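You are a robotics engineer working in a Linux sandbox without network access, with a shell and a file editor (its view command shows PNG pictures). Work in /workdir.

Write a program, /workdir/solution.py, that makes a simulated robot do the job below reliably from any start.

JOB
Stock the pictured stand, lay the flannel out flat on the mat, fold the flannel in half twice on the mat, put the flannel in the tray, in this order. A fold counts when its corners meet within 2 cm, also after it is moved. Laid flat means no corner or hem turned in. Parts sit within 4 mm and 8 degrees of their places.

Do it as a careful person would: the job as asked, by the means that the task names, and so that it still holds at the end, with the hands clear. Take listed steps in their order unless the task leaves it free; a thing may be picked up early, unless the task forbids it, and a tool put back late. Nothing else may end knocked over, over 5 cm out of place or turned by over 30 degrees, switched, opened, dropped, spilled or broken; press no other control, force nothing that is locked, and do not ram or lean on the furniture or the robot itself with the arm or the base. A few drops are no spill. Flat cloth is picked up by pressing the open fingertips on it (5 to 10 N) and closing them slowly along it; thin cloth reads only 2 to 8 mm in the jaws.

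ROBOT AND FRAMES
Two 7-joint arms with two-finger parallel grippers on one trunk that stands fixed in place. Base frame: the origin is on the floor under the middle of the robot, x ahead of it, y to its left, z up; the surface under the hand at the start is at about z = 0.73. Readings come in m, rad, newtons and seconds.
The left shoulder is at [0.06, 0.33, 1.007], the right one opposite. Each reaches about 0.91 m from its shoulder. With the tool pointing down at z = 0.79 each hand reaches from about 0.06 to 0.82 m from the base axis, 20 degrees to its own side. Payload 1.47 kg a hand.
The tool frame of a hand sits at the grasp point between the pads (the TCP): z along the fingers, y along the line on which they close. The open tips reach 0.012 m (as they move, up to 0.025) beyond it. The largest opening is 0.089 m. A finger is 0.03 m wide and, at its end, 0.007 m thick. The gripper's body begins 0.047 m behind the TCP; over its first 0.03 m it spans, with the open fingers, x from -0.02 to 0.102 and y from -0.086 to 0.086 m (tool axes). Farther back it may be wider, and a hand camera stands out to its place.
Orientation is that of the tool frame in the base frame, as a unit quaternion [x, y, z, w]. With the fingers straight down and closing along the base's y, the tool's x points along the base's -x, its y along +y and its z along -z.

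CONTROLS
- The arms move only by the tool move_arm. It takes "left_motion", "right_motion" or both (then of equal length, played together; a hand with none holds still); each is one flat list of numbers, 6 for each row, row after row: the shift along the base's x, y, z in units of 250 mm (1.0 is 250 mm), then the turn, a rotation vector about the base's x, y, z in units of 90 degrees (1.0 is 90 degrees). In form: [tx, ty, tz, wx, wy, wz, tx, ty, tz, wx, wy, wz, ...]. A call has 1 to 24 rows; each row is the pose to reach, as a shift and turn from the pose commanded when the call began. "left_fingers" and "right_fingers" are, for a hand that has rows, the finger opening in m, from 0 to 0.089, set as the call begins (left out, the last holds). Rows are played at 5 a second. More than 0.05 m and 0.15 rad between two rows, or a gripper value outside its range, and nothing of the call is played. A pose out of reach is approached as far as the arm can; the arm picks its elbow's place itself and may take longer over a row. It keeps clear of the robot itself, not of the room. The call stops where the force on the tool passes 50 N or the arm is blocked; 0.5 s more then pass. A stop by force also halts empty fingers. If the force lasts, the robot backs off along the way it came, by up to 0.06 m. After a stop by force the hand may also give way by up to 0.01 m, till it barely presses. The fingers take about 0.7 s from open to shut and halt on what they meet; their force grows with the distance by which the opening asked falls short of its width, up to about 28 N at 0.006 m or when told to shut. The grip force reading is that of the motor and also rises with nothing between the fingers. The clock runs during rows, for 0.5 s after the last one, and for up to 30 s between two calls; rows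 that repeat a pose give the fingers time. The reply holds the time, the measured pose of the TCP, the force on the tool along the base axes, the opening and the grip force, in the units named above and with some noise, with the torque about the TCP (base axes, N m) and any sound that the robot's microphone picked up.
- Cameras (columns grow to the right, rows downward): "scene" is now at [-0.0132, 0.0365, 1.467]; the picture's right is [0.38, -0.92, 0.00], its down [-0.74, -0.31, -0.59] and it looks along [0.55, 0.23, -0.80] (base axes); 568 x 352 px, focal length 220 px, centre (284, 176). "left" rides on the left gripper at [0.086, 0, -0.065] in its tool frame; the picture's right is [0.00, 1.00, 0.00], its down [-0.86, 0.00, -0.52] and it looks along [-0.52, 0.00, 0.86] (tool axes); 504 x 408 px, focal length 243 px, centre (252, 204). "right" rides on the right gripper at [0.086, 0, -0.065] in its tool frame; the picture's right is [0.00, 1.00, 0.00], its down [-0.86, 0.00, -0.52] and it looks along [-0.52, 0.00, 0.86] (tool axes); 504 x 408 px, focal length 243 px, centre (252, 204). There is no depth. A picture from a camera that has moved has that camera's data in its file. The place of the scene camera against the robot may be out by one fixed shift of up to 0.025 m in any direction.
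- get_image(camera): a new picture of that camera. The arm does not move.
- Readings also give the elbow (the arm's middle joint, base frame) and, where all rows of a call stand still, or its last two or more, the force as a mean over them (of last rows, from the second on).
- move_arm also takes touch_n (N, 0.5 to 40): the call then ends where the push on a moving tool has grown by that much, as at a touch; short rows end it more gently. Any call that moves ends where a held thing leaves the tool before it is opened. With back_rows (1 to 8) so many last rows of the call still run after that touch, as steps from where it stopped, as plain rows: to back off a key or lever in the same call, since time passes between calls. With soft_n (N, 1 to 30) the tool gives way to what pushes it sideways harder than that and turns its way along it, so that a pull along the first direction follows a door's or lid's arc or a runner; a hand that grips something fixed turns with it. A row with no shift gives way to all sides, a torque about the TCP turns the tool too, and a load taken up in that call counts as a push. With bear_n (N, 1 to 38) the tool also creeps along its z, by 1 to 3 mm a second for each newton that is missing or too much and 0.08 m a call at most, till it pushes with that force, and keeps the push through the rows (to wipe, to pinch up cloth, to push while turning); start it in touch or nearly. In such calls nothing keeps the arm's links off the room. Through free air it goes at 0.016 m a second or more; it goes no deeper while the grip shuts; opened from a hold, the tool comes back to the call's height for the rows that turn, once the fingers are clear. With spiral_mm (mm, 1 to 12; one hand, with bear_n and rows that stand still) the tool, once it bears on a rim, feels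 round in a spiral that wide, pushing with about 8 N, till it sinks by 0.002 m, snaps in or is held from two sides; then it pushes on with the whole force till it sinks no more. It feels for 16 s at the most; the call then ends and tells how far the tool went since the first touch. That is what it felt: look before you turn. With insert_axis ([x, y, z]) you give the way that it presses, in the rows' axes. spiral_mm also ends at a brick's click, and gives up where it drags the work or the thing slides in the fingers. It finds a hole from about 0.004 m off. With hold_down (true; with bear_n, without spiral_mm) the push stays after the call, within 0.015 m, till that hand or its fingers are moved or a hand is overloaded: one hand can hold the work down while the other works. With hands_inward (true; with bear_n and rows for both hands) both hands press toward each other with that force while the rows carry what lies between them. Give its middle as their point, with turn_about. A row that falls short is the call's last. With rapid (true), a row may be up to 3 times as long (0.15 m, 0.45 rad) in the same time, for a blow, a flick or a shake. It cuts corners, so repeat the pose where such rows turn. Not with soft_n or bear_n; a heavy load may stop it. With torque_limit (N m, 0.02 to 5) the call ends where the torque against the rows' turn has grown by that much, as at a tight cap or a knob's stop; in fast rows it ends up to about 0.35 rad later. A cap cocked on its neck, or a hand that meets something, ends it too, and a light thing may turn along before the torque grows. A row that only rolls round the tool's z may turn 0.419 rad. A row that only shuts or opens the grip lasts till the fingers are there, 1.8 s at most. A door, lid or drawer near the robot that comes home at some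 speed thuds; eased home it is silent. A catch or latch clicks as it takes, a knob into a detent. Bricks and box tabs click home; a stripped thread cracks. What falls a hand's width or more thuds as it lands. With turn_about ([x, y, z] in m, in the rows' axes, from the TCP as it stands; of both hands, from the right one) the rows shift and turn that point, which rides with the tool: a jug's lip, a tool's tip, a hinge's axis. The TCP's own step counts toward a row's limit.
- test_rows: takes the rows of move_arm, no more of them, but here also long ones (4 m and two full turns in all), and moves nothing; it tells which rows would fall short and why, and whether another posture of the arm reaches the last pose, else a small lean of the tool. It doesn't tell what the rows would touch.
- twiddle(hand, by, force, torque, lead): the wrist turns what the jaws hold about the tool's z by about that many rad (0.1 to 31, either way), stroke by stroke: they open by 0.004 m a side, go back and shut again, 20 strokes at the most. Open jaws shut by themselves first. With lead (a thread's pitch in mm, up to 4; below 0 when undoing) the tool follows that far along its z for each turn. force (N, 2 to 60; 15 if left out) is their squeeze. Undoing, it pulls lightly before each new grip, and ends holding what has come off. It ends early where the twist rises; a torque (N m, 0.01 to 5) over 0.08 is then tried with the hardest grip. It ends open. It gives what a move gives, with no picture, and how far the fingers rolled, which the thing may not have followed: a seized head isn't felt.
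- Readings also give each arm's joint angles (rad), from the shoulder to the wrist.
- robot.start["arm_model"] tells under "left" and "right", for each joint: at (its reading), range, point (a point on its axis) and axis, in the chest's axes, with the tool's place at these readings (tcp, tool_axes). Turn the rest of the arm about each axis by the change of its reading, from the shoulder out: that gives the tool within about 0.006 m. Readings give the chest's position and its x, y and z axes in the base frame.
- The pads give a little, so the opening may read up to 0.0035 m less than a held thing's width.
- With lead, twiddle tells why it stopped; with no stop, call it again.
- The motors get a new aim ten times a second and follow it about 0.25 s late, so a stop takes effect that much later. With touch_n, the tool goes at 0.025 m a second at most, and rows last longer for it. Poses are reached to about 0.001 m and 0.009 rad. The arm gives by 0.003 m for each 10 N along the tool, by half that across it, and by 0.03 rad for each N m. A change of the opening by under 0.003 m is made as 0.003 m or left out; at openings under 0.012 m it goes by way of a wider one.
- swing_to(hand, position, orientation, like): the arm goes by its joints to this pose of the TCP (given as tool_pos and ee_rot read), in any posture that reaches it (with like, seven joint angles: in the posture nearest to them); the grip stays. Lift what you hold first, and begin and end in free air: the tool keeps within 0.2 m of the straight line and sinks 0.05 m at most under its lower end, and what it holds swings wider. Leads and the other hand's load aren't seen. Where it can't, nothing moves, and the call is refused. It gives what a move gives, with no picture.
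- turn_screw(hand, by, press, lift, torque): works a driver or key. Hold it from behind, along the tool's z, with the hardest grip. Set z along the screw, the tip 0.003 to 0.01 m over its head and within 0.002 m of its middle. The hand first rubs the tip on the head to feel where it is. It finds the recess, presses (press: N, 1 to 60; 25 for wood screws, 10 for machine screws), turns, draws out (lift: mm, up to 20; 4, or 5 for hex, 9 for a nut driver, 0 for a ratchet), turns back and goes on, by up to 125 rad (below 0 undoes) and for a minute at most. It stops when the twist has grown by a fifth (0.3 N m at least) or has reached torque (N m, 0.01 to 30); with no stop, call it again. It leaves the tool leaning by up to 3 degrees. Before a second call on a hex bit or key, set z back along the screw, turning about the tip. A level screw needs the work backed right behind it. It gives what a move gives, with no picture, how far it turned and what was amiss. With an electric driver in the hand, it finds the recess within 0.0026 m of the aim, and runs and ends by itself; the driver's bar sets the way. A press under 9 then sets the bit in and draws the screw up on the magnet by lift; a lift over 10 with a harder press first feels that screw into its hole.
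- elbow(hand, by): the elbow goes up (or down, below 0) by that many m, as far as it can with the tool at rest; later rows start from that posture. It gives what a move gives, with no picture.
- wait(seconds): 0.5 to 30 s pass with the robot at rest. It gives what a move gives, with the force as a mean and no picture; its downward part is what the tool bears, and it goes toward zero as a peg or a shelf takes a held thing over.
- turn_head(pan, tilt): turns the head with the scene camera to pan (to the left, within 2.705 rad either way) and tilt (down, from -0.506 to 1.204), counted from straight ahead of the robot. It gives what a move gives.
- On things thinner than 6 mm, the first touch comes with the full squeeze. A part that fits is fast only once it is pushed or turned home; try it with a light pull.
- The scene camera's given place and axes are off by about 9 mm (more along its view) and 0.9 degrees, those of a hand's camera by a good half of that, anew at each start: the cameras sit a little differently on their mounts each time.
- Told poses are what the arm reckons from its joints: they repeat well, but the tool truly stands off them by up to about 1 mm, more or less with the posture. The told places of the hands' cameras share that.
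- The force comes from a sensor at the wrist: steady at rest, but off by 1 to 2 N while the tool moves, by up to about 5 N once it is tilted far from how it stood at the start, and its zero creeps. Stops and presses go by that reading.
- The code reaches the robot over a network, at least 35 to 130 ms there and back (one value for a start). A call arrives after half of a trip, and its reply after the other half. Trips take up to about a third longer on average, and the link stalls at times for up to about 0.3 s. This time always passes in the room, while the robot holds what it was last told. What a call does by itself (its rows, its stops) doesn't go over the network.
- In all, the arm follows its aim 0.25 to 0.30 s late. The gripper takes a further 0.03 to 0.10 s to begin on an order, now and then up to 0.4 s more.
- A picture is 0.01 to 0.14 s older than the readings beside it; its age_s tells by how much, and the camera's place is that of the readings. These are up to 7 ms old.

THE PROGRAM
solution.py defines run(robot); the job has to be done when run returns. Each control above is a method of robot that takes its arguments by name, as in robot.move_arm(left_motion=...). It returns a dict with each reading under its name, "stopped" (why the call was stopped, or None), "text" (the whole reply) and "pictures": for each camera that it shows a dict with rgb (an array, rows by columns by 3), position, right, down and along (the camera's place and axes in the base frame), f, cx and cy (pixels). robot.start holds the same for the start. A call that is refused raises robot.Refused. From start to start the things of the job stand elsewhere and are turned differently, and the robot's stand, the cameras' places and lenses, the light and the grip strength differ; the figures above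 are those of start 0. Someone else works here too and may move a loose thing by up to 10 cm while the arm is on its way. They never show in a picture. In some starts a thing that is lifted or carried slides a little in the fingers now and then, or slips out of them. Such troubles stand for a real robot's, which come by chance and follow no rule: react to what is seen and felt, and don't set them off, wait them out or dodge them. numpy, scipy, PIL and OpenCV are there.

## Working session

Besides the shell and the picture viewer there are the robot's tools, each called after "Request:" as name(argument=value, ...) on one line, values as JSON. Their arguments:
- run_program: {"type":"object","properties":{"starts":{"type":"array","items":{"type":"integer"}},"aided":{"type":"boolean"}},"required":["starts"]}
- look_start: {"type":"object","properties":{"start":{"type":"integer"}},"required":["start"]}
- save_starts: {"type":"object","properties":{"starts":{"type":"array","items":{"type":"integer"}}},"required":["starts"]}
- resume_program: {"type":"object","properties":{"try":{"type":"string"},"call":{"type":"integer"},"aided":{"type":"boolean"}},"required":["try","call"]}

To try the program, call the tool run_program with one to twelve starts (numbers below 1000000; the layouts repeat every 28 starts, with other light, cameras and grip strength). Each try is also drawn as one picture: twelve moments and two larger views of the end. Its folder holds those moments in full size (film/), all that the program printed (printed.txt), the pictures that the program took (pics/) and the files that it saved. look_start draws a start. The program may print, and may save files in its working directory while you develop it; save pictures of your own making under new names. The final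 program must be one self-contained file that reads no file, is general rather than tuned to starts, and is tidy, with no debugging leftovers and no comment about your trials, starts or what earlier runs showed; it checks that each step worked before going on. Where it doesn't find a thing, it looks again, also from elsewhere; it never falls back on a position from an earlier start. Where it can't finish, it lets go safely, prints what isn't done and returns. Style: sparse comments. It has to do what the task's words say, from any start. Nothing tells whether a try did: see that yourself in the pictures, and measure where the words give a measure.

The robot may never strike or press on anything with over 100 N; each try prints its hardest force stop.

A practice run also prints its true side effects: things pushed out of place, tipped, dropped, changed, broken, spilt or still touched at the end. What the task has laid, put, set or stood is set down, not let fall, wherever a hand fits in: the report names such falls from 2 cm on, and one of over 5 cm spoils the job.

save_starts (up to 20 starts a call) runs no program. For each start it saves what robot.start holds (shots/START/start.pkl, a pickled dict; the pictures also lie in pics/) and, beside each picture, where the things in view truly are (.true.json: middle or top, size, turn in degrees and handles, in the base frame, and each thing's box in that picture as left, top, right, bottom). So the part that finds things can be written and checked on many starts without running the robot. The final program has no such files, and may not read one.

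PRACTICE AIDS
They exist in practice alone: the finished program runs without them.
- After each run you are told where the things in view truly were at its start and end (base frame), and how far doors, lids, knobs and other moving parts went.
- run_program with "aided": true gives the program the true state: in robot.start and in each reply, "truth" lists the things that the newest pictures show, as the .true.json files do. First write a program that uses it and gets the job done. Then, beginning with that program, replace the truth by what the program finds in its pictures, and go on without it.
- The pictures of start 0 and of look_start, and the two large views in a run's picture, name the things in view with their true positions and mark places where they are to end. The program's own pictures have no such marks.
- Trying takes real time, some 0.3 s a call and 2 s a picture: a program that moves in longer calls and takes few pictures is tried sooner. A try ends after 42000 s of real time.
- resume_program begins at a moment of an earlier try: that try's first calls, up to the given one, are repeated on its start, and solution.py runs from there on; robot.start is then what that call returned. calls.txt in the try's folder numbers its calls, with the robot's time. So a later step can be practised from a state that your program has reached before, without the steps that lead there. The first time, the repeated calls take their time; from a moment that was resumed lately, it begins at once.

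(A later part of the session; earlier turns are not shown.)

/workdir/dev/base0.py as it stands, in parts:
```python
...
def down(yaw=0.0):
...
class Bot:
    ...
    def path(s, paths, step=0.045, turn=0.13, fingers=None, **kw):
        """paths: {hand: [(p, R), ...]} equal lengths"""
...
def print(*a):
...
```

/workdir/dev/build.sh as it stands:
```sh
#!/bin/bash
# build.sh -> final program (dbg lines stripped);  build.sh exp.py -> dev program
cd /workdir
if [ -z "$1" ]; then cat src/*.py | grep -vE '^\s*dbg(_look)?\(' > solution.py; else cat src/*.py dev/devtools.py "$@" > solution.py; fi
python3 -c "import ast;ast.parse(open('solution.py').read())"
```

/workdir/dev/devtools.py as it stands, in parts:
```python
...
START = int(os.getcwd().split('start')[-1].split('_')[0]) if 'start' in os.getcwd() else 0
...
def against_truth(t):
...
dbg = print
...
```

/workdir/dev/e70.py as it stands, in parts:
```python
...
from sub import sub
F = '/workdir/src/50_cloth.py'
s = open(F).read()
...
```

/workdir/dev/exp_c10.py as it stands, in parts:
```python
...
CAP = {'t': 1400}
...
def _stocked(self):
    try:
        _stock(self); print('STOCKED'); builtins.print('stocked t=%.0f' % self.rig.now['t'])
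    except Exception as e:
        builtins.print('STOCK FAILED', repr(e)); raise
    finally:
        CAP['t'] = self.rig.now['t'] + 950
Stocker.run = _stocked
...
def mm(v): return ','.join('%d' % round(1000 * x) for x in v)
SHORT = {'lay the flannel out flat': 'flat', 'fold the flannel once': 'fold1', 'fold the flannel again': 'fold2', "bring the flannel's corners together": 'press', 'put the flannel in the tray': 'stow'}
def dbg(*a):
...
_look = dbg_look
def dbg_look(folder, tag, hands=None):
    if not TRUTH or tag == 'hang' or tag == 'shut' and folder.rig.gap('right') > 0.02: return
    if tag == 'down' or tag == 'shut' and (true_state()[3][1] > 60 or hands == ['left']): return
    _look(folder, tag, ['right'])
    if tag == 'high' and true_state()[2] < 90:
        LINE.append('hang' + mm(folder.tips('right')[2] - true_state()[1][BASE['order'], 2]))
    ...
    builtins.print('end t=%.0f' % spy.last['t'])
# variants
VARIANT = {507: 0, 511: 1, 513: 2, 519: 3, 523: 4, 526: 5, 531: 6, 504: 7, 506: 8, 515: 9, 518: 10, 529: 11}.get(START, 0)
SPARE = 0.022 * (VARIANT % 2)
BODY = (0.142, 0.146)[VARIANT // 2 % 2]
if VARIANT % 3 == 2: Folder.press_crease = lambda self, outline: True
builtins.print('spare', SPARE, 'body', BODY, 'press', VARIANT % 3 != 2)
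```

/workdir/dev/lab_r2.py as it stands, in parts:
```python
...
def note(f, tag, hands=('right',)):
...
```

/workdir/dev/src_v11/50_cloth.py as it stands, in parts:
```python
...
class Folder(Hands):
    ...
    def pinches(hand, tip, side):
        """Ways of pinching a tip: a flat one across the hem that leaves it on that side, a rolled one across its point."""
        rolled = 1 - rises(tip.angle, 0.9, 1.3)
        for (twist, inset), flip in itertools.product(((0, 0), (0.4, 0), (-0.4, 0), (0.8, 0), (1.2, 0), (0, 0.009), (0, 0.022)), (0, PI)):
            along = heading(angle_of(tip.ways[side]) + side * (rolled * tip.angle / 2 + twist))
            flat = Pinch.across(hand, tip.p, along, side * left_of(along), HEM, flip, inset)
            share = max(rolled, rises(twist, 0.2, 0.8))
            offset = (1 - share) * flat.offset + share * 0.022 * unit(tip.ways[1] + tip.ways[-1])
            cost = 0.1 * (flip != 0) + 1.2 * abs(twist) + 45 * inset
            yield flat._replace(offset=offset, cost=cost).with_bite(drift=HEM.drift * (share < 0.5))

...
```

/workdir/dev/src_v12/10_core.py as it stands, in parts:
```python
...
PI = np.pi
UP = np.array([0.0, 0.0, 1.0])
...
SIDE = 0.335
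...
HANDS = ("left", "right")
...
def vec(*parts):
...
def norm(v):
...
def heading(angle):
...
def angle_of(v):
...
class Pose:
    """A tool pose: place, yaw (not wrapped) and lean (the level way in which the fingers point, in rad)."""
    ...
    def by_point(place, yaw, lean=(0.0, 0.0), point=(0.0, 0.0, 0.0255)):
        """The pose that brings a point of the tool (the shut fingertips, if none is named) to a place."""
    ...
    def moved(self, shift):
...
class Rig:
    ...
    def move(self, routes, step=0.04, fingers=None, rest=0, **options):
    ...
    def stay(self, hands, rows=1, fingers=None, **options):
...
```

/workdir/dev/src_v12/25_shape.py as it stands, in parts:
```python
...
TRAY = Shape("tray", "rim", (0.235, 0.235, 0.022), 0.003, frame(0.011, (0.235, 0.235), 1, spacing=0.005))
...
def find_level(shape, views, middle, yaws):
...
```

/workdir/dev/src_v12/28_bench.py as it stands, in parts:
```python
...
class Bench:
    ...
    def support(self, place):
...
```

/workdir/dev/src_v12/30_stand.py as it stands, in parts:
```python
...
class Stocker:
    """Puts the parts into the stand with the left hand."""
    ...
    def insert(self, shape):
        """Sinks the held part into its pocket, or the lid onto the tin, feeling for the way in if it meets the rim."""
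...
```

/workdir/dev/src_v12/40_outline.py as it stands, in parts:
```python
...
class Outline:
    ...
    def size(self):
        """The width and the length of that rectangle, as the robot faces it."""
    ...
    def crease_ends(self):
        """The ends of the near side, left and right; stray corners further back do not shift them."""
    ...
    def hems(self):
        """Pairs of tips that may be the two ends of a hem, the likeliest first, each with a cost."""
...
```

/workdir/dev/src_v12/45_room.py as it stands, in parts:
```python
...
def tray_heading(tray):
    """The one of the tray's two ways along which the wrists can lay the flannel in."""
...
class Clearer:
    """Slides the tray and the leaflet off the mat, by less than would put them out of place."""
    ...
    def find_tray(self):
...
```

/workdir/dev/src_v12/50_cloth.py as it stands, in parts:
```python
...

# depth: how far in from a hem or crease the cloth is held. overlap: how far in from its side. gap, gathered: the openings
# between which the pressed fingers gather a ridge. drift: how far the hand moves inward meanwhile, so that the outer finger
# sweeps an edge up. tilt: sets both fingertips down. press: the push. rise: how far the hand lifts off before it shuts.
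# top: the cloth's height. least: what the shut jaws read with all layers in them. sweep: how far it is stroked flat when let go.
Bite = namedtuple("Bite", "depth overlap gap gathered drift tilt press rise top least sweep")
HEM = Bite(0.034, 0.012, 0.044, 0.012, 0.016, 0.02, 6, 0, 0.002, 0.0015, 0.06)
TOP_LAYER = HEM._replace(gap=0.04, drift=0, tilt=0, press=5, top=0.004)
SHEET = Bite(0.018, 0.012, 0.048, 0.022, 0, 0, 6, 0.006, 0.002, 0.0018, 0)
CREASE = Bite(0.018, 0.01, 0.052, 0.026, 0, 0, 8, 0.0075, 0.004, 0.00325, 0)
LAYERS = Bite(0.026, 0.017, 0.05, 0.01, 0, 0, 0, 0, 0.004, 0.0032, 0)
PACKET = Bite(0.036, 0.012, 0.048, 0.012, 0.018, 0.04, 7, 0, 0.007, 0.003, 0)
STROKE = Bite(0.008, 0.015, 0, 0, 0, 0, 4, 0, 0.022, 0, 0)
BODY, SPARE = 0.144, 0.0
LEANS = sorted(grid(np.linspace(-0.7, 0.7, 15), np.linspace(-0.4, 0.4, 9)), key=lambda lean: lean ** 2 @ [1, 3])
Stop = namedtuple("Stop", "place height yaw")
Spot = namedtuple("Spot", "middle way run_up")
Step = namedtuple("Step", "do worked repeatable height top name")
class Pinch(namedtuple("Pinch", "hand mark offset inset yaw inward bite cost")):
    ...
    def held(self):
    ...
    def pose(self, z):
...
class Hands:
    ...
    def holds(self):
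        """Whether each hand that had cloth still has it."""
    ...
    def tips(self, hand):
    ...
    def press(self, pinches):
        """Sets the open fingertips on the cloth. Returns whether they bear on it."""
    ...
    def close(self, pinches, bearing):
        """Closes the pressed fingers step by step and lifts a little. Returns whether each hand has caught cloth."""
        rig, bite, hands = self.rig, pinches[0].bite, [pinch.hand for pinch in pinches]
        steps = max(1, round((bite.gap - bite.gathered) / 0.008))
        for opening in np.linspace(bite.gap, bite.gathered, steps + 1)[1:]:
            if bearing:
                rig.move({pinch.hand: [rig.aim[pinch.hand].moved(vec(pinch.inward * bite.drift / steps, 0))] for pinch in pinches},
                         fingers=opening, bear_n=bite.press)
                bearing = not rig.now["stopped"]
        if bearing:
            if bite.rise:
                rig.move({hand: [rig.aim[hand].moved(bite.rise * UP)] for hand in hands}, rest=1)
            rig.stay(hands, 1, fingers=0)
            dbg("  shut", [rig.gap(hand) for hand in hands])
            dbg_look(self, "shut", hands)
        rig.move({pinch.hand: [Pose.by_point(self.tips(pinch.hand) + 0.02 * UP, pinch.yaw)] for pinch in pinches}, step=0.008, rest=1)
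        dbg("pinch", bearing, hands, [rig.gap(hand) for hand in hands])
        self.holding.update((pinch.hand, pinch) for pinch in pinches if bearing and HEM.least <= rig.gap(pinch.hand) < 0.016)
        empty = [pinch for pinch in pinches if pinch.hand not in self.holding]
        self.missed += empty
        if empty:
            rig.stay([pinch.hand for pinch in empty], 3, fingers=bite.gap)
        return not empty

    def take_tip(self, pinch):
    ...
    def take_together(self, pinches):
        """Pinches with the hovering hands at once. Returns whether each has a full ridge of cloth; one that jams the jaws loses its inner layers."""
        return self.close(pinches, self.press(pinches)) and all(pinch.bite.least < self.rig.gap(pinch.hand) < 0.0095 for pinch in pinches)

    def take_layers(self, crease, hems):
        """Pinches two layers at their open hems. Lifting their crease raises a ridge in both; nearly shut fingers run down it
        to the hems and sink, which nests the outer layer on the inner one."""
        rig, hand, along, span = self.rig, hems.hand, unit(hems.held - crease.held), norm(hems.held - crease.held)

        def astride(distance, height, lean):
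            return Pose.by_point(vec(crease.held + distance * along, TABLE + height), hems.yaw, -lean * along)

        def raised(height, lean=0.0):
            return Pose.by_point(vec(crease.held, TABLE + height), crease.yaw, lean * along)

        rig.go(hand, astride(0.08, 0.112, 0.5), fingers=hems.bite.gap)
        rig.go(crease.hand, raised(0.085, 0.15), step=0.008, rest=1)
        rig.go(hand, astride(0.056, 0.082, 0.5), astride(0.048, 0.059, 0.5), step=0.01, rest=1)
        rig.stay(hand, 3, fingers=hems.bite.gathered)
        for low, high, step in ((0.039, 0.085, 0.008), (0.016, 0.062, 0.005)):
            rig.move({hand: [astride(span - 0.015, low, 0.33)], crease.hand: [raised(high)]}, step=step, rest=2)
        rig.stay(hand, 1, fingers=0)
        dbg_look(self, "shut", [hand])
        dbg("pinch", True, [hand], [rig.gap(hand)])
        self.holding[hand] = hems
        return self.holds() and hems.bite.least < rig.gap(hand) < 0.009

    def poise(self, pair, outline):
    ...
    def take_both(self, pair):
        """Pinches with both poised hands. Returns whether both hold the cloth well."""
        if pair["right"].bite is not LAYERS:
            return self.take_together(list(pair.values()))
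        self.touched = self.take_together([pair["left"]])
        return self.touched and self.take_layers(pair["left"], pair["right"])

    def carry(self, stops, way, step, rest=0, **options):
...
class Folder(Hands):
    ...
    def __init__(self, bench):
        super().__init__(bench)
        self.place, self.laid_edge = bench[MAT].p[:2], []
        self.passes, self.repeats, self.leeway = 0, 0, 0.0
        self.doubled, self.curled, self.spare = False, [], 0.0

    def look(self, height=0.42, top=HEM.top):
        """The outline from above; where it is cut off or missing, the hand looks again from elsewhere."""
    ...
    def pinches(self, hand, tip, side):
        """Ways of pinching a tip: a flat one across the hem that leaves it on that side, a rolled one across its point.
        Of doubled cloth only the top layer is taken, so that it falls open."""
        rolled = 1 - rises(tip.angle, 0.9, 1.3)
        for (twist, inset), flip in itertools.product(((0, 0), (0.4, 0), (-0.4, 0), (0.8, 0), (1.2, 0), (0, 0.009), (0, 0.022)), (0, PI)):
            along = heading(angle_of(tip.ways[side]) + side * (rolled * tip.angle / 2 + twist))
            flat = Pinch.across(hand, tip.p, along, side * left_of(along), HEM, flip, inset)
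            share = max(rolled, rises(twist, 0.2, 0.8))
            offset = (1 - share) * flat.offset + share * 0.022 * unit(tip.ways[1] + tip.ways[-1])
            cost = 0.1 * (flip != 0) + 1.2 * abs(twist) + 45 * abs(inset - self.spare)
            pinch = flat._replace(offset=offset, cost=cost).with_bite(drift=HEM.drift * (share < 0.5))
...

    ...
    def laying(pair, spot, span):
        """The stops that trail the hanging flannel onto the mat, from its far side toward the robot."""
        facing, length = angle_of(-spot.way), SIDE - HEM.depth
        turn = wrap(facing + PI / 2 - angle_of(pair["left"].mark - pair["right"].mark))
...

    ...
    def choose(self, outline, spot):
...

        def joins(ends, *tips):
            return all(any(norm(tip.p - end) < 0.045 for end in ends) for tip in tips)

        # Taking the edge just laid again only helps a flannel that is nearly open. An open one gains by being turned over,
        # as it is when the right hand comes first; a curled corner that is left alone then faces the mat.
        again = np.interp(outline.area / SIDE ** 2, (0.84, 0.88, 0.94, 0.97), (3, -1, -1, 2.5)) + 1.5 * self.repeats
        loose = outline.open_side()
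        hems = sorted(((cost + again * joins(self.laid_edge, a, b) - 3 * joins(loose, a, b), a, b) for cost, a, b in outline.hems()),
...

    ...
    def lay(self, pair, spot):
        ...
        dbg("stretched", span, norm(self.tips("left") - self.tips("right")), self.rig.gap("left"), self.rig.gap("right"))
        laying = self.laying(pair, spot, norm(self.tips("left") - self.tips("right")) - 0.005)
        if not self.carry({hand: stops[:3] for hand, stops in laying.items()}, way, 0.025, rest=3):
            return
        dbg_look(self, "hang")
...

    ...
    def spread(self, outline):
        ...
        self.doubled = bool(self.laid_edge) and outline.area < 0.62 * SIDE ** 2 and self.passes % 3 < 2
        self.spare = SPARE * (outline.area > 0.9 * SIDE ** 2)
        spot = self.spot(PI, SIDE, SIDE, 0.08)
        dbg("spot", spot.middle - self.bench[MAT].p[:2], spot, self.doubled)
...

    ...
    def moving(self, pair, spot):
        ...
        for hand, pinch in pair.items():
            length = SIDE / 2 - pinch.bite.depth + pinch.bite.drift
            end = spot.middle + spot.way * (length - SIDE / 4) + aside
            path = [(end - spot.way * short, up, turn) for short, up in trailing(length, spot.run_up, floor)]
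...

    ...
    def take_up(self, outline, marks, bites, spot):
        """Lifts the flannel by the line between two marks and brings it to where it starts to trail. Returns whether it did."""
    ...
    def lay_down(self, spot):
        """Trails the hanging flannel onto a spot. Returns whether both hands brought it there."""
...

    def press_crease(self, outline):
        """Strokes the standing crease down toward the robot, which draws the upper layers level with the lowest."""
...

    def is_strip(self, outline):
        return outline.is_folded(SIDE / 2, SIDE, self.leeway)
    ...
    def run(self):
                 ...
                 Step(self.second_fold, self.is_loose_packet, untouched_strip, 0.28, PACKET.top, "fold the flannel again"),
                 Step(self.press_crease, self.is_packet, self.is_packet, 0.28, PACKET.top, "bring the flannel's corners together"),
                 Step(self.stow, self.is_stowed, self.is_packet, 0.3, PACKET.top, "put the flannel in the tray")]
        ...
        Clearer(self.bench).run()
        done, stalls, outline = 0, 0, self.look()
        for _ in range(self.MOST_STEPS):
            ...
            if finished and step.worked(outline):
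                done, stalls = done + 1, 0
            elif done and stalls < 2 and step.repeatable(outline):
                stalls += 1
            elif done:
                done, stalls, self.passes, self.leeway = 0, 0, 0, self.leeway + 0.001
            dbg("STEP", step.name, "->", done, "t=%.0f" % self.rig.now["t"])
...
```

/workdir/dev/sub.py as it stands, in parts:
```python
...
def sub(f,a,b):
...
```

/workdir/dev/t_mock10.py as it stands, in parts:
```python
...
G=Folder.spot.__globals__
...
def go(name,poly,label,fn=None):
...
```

```bash
cd /workdir; cat dev/sub.py; grep -h "tray at last" runs/072_start*/log.txt; python3 - <<'EOF'
import sys; sys.path.insert(0,'dev')
from sub import sub
F='src/50_cloth.py'
t=open(F).read()
a=t.index('# depth: how far in'); b=t.index('LEANS = ')
t=t[:a]+'''# depth: how far in from a hem or crease the cloth is held. overlap: how far in from its side. gap, gathered: the openings
# between which the pressed fingers gather a ridge. drift: how far the hand moves inward meanwhile, so that the outer finger
# sweeps an edge up. tilt: sets both fingertips down. press: the push. rise: how far the hand lifts off before it shuts.
# top: the cloth's height. least: what the shut jaws read with all layers in them. hang: how far the cloth hangs from them.
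# sweep: how far it is stroked flat when let go.
Bite = namedtuple("Bite", "depth overlap gap gathered drift tilt press rise top least hang sweep")
HEM = Bite(0.034, 0.012, 0.044, 0.012, 0.016, 0.02, 6, 0, 0.002, 0.0015, 0.301, 0.06)
TOP_LAYER = HEM._replace(gap=0.04, drift=0, tilt=0, press=5, top=0.004)
SHEET = Bite(0.018, 0.012, 0.048, 0.022, 0, 0, 6, 0.006, 0.002, 0.0018, 0.1495, 0)
CREASE = Bite(0.018, 0.01, 0.052, 0.026, 0, 0, 8, 0.0075, 0.004, 0.003, 0.1495, 0)
LAYERS = Bite(0.026, 0.017, 0.05, 0.01, 0, 0, 0, 0, 0.004, 0.0032, 0.1415, 0)
PACKET = Bite(0.038, 0.012, 0.046, 0.035, 0.019, 0.04, 3, 0, 0.007, 0.003, 0.141, 0)
PUSH, DIE, LOW = 0.003, 0.012, 0.008
'''+t[b:]
a=t.index('    def press_crease('); b=t.index('    def is_strip(')
t=t[:a]+'''    def packet_bites(self, outline):
        """The bites for a packet: the deeper, the further its outer layer stands off the inner one; after a miss, with more push."""
        depth = np.clip(outline.size[1] - 0.136, 0.035, 0.055)
        dbg("depth %.0f" % (1000 * depth))
        return [PACKET._replace(depth=depth, gap=depth + 0.008, gathered=depth - PUSH - 0.004 * self.stalls, drift=depth / 2)] * 2

    def tighten(self, outline):
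        """Takes the packet up by its crease and lays it down again, which evens its layers."""
        spot = self.spot(PI, SIDE / 2, SIDE / 2, 0.11)
        return self.take_up(outline, outline.crease_ends(), self.packet_bites(outline), spot) and self.lay_down(spot)

    def stow(self, outline):
        """Carries the packet by its crease and draws it into the tray over the far rim."""
        def spot_in(tray):
            way = -heading(tray_heading(tray))
            return Spot(tray.p[:2] - 0.008 * way, way, 0.08)

        tray = Clearer(self.bench).find_tray()
        if not self.take_up(outline, outline.crease_ends(), self.packet_bites(outline), spot_in(tray)):
            return False
        seen = find_level(TRAY, [self.rig.look(hand) for hand in HANDS], tray.p, np.arange(0, PI / 2, 0.04))
        dbg("tray from above", seen.score, against_truth(seen))
        if seen.score > 0.3 and 0.008 < norm(seen.p - tray.p) < 0.13:
            tray = self.bench.note(seen)
        return self.lay_down(spot_in(tray))

'''+t[b:]
open(F,'w').write(t)
sub(F,'''            rig.stay(hands, 1, fingers=0)
            dbg("  shut", [rig.gap(hand) for hand in hands])
            dbg_look(self, "shut", hands)
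        rig.move({pinch.hand: [Pose.by_point(self.tips(pinch.hand) + 0.02 * UP, pinch.yaw)] for pinch in pinches}, step=0.008, rest=1)
        dbg("pinch", bearing, hands, [rig.gap(hand) for hand in hands])
        self.holding.update((pinch.hand, pinch) for pinch in pinches if bearing and HEM.least <= rig.gap(pinch.hand) < 0.016)
        empty = [pinch for pinch in pinches if pinch.hand not in self.holding]
        self.missed += empty
        if empty:
            rig.stay([pinch.hand for pinch in empty], 3, fingers=bite.gap)
        return not empty
''','''        return self.shut(pinches, bearing)

    def shut(self, pinches, ready):
        """Shuts the fingers if they are ready and lifts a little. Returns whether each hand has caught cloth."""
        rig, hands = self.rig, [pinch.hand for pinch in pinches]
        if ready:
            rig.stay(hands, 1, fingers=0)
            dbg("  shut", [rig.gap(hand) for hand in hands])
            dbg_look(self, "shut", hands)
        rig.move({pinch.hand: [Pose.by_point(self.tips(pinch.hand) + 0.02 * UP, pinch.yaw)] for pinch in pinches}, step=0.008, rest=1)
        dbg("pinch", ready, hands, [rig.gap(hand) for hand in hands])
        self.holding.update((pinch.hand, pinch) for pinch in pinches if ready and HEM.least <= rig.gap(pinch.hand) < 0.016)
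        empty = [pinch for pinch in pinches if pinch.hand not in self.holding]
        self.missed += empty
        if empty:
            rig.stay([pinch.hand for pinch in empty], 3, fingers=empty[0].bite.gap)
        return not empty

    def full(self):
        """Whether each hand has a full ridge of cloth; one that jams the jaws loses its inner layers."""
        return all(pinch.bite.least < self.rig.gap(hand) < 0.0095 for hand, pinch in self.holding.items())
''')
sub(F,'''        """Closes the pressed fingers step by step and lifts a little. Returns whether each hand has caught cloth."""''','''        """Closes the pressed fingers step by step. Returns whether each hand has caught cloth."""''')
sub(F,'''        if bearing:
            if bite.rise:
                rig.move({hand: [rig.aim[hand].moved(bite.rise * UP)] for hand in hands}, rest=1)
        return self.shut''','''        if bearing and bite.rise:
            rig.move({hand: [rig.aim[hand].moved(bite.rise * UP)] for hand in hands}, rest=1)
        return self.shut''')
sub(F,'''        """Pinches with the hovering hands at once. Returns whether each has a full ridge of cloth; one that jams the jaws loses its inner layers."""
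        return self.close(pinches, self.press(pinches)) and all(pinch.bite.least < self.rig.gap(pinch.hand) < 0.0095 for pinch in pinches)
''','''        """Pinches with the hovering hands at once. Returns whether each holds the cloth well."""
        return self.close(pinches, self.press(pinches)) and self.full()

    def take_packet(self, pinches):
        """Pinches a packet at its crease. The outer fingers stand the crease up as they close and rise; the nearly shut
        fingers then sink round it, which nests the outer layer on the inner one."""
        bite, ready = pinches[0].bite, self.press(pinches)
        rising = [(DIE + share * (bite.gathered - DIE), rise * bite.depth) for share, rise in ((0.74, 0.35), (0.43, 0.52), (0, 0.57))]
        for gap, height in [(bite.gathered, 0.005)] + rising + [(DIE, LOW)]:
            poses = {pinch.hand: [pinch.pose(self.bench.support(pinch.held) + height).moved(vec(pinch.inward * (bite.gap - gap) / 2, 0))]
                     for pinch in pinches}
            ready = ready and self.rig.move(poses, fingers=gap, rest=1)
            dbg_look(self, "arc", HANDS)
        return self.shut(pinches, ready) and self.full()
''')
sub(F,'''        if pair["right"].bite is not LAYERS:
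            return self.take_together(list(pair.values()))
        self.touched = self.take_together([pair["left"]])
        return self.touched and self.take_layers(pair["left"], pair["right"])
''','''        if pair["right"].bite is SHEET:
            return self.take_together(list(pair.values()))
        if pair["right"].bite is not LAYERS:
            return self.take_packet(list(pair.values()))
        self.touched = self.take_together([pair["left"]])
        return self.touched and self.take_layers(pair["left"], pair["right"])
''')
sub(F,"        return self.holds() and hems.bite.least < rig.gap(hand) < 0.009\n","        return self.holds() and self.full()\n")
sub(F,"        self.passes, self.repeats, self.leeway = 0, 0, 0.0\n        self.doubled, self.curled, self.spare = False, [], 0.0\n",
"        self.passes, self.repeats, self.stalls, self.leeway = 0, 0, 0, 0.0\n        self.doubled, self.snagged, self.curled = False, False, []\n")
sub(F,"45 * abs(inset - self.spare)","45 * inset")
sub(F,"        self.spare = SPARE * (outline.area > 0.9 * SIDE ** 2)\n","")
sub(F,"facing, length = angle_of(-spot.way), SIDE - HEM.depth","facing, length = angle_of(-spot.way), HEM.hang")
sub(F,"            length = SIDE / 2 - pinch.bite.depth + pinch.bite.drift\n","            length = pinch.bite.hang\n")
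sub(F,"any(norm(tip.p - end) < 0.045 for end in ends)","any(norm(tip.p - end) < (0.07 if outline.area > 0.8 * SIDE ** 2 else 0.045) for end in ends)")
sub(F,'''        # Taking the edge just laid again only helps a flannel that is nearly open. An open one gains by being turned over,
        # as it is when the right hand comes first; a curled corner that is left alone then faces the mat.
        again = np.interp(outline.area / SIDE ** 2, (0.84, 0.88, 0.94, 0.97), (3, -1, -1, 2.5)) + 1.5 * self.repeats
''','''        # Taking the edge just laid again only helps a flannel that is nearly open and was held cleanly. An open one gains by
        # being turned over, as it is when the right hand comes first; a curled corner that is left alone then faces the mat.
        again = 3 + self.repeats if self.snagged or self.repeats else np.interp(outline.area / SIDE ** 2, (0.84, 0.88, 0.94, 0.97), (3, -1, -1, 2.5))
''')
sub(F,"        laying = self.laying(pair, spot, norm(self.tips(\"left\") - self.tips(\"right\")) - 0.005)\n",
"        laying = self.laying(pair, spot, norm(self.tips(\"left\") - self.tips(\"right\")) - 0.005)\n        self.snagged = self.doubled or max(self.rig.gap(hand) for hand in HANDS) > 0.0034\n")
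sub(F,'''Step(self.press_crease, self.is_packet, self.is_packet,''','''Step(self.tighten, self.is_packet, self.is_loose_packet,''')
sub(F,"        done, stalls, outline = 0, 0, self.look()","        done, outline = 0, self.look()")
sub(F,'''                done, stalls = done + 1, 0
            elif done and stalls < 2 and step.repeatable(outline):
                stalls += 1
            elif done:
                done, stalls, self.passes, self.leeway = 0, 0, 0, self.leeway + 0.001''','''                done, self.stalls = done + 1, 0
            elif done and self.stalls < 2 and step.repeatable(outline):
                self.stalls += 1
            elif done:
                done, self.stalls, self.passes, self.leeway = 0, 0, 0, self.leeway + 0.001''')
EOF
cat dev/t_mock10.py
```

```text
import os
def sub(f,a,b):
    f=os.path.join('/workdir',f); s=open(f).read(); assert s.count(a)==1,(f,a,s.count(a)); open(f,'w').write(s.replace(a,b))
tray at last 0.5198260690195959 [[-1.4 -0.4 -0. ] t0.0/0 y0.1] 0.015850671945372263
tray at last 0.5021020329807672 [[-1.9 -1.9 -0. ] t0.0/0 y-1.0] 0.016246229764219883
tray at last 0.5872924784464085 [[ 0.4  1.  -0. ] t0.0/0 y1.1] 0.022825563117229525
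tray at last 0.5504871018140499 [[-0.9  0.9 -0. ] t0.0/0 y0.1] 0.01712144762885011
tray at last 0.4616476572846537 [[-2.6 -4.1 -0. ] t0.0/0 y0.1] 0.02411019507708244
tray at last 0.5639148373371137 [[ 0.9 -3.5 -0. ] t0.0/0 y0.2] 0.01570028587175651
tray at last 0.6560433104823629 [[-0.5  0.2 -0. ] t0.0/0 y-0.2] 0.025765735946015264
tray at last 0.4959553722922427 [[ 2.4 -1.1  0. ] t0.0/0 y0.0] 0.017684299843623533
tray at last 0.49274767483578186 [[ 2.1 -1.2 -0. ] t0.0/0 y-0.3] 0.019083577772836535
import sys; sys.path.insert(0,'/workdir/dev')
from t_mock import *
G=Folder.spot.__globals__
G.update(START=392,TRUTH={'flannel':{'own_corners':np.random.rand(4,3)*.01,'lies_open':1,'top_z':0}},builtins=builtins,errors=None)
exec(open('/workdir/dev/'+sys.argv[2]).read().replace('class Capped(Spy)','class Capped').replace('_run = run',''),G)
f,m=folder_on(int(sys.argv[1])); mat=f.bench[MAT].p[:2]
def go(name,poly,label,fn=None):
    m.poly=poly; f.place=poly.mean(0); o=f.look(); t=m.t; c=time.time(); m.log=[]
    r=fn(f,o) if fn else getattr(f,name)(o); f.let_go(); G['dbg']('STEP',list(G['SHORT'])[label],'->',1,'t'); builtins.print('   ', name,r,'%.0f s, %.1f cpu'%(m.t-t,time.time()-c))
go('is_flat',Box(mat,0,.335,.335).box,0)
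f.curled=[mat+[.167,.167]]; G['SPARE']=.022
go('spread',Box(mat,0,.335,.33).box,0)
go('first_fold',Box(mat,0,.335,.335).box,1)
go('second_fold',Box(mat,0,.335,.17).box,2)
go('press_crease',Box(mat-[.05,.05],0,.17,.17).box,3); builtins.print(mat-.05, m.log[-8:])
go('stow',Box(mat-[.05,.05],0,.17,.17).box,4)
f.passes=0
go('spread',Box(mat-[.05,.05],0,.17,.17).box,0)
go('spread',Box(f.bench[TRAY].p[:2],tray_heading(f.bench[TRAY]),.17,.17).box,0)
f.passes=0
go('spread',Box(mat,0,.335,.17).box,0)
builtins.print('--- loop')
shapes=[Box(mat,0.3,.2,.2).box,Box(mat,0,.335,.3).box,Box(mat,0,.335,.17).box,Box(mat,0,.335,.335).box,Box(mat,0,.335,.17).box,Box(mat-[.05,.05],0,.17,.17).box,Box(mat-[.05,.05],0,.2,.17).box,
        Box(mat,0,.335,.17).box,Box(mat,0,.335,.335).box,Box(mat,0,.335,.17).box,Box(mat-[.05,.05],0,.17,.17).box,Box(mat-[.05,.05],0,.17,.17).box,Box(f.bench[TRAY].p[:2],tray_heading(f.bench[TRAY]),.17,.17).box]
f,m=folder_on(int(sys.argv[1])); look=Folder.look
def nxt(self,*a):
    m.poly=shapes.pop(0); self.place=m.poly.mean(0); return look(self,*a)
Folder.look=nxt; Clearer.run=lambda s:0
try: f.run()
except IndexError: builtins.print('shapes used up')
```

```bash
cd /workdir; python3 - <<'EOF'
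t=open('dev/exp_c10.py').read()
t=t[:t.index('# variants')]
t=t.replace("'press', 'put","'tight', 'put")
t=t.replace("    _look(folder, tag, ['right'])\n","    _look(folder, tag, hands if tag == 'arc' else ['right'])\n")
t=t.replace("CAP['t'] = self.rig.now['t'] + 950","CAP['t'] = self.rig.now['t'] + 850")
t+='''# variants
VARIANT = START % 2
PUSH, DIE, LOW = ((0.003, 0.012, 0.008), (0.005, 0.010, 0.007))[VARIANT]
builtins.print('variant', PUSH, DIE, LOW)
def _skip(self): CAP['t'] = self.rig.now['t'] + 850
Stocker.run = _skip
'''
open('dev/exp_c11.py','w').write(t)
t=open('dev/t_mock10.py').read().replace("; G['SPARE']=.022","").replace("press_crease","tighten")
open('dev/t_mock11.py','w').write(t)
EOF
python3 dev/t_mock11.py 3 exp_c11.py 2>&1 | cut -c1-220 | grep -vE "^(outline|spot|plan|unmoved|near|elbow|pinch|  shut|choose|stretched|tray)" | tail -50
```

```text
  aloft left 5.9
  aloft left 2.7
  aloft right 5.9
  aloft right 2.7
flat 35.0 0.0 [1. 2. 2. 0.]
STEP lay the flannel out flat -> 0 t=76
flat -0. g4.2 g4.2 u35.0/s0.0/b2,2  A10 x2,0,0,2 y0,0,-5,-4 z-728,-725,-720,-729 >0 t=76
  aloft right 5.9
  aloft right 2.7
  aloft left 5.9
  aloft left 2.7
flat 165.8 0.0 [1. 1. 1. 1.]
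STEP lay the flannel out flat -> 0 t=152
flat 0.8 g4.2 g4.2 u165.8/s0.0/b1,1  A10 x2,0,0,2 y0,0,-5,-4 z-728,-725,-720,-729 >0 t=152
  aloft right 5.9
  aloft right 2.7
  aloft left 5.9
  aloft left 2.7
flat 1.4 0.1 [1. 2. 2. 1.]
curl 1.1 
curl 0.4 
STEP lay the flannel out flat -> 1 t=240
flat -1. g4.2 g4.2 u1.4/s0.1/b2,2 c1.1 c0.4  A10 x2,0,0,2 y0,0,-5,-4 z-728,-725,-720,-729 >1 t=240
STEP fold the flannel once -> 2 t=285
fold1 g4.2,4.2 hang918,915,910,919 168,334 f.009 A10 x2,0,0,2 y0,0,-5,-4 z-728,-725,-720,-729 >2 t=285
STEP fold the flannel again -> 3 t=341
fold2 g4.2 g4.2 hang910,907,902,911 167,168 f.006 A10 x2,0,0,2 y0,0,-5,-4 z-728,-725,-720,-729 >3 t=341
depth 35
STEP bring the flannel's corners together -> 3 t=386
tight d35 g4.2,4.2 hang909,906,901,910 167,197 f.009 A10 x2,0,0,2 y0,0,-5,-4 z-728,-725,-720,-729 >3 t=386
depth 55
STEP bring the flannel's corners together -> 0 t=431
tight d55 g4.2,4.2 hang909,906,901,910 167,329 f.011 A10 x2,0,0,2 y0,0,-5,-4 z-728,-725,-720,-729 >0 t=431
flat 1.4 0.1 [1. 2. 2. 1.]
curl 1.1 
curl 0.4 
STEP lay the flannel out flat -> 1 t=507
flat TOP -0. g4.2 g4.2 u1.4/s0.1/b2,2 c1.1 c0.4  A10 x2,0,0,2 y0,0,-5,-4 z-728,-725,-720,-729 >1 t=507
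STEP fold the flannel once -> 2 t=552
fold1 g4.2,4.2 hang918,915,910,919 168,334 f.009 A10 x2,0,0,2 y0,0,-5,-4 z-728,-725,-720,-729 >2 t=552
STEP fold the flannel again -> 3 t=608
fold2 g4.2 g4.2 hang910,907,902,911 167,168 f.006 A10 x2,0,0,2 y0,0,-5,-4 z-728,-725,-720,-729 >3 t=608
depth 35
STEP bring the flannel's corners together -> 4 t=653
tight d35 g4.2,4.2 hang909,906,901,910 167,168 f.006 A10 x2,0,0,2 y0,0,-5,-4 z-728,-725,-720,-729 >4 t=653
depth 35
STEP put the flannel in the tray -> 4 t=703
stow d35 g4.2,4.2 hang909,906,901,910 166,166 f.996 A10 x2,0,0,2 y0,0,-5,-4 z-728,-725,-720,-729 >4 t=703
depth 35
shapes used up
```

```bash
cd /workdir; dev/build.sh dev/exp_c11.py; cp -r src dev/src_v13
```

```text
(no output)
```

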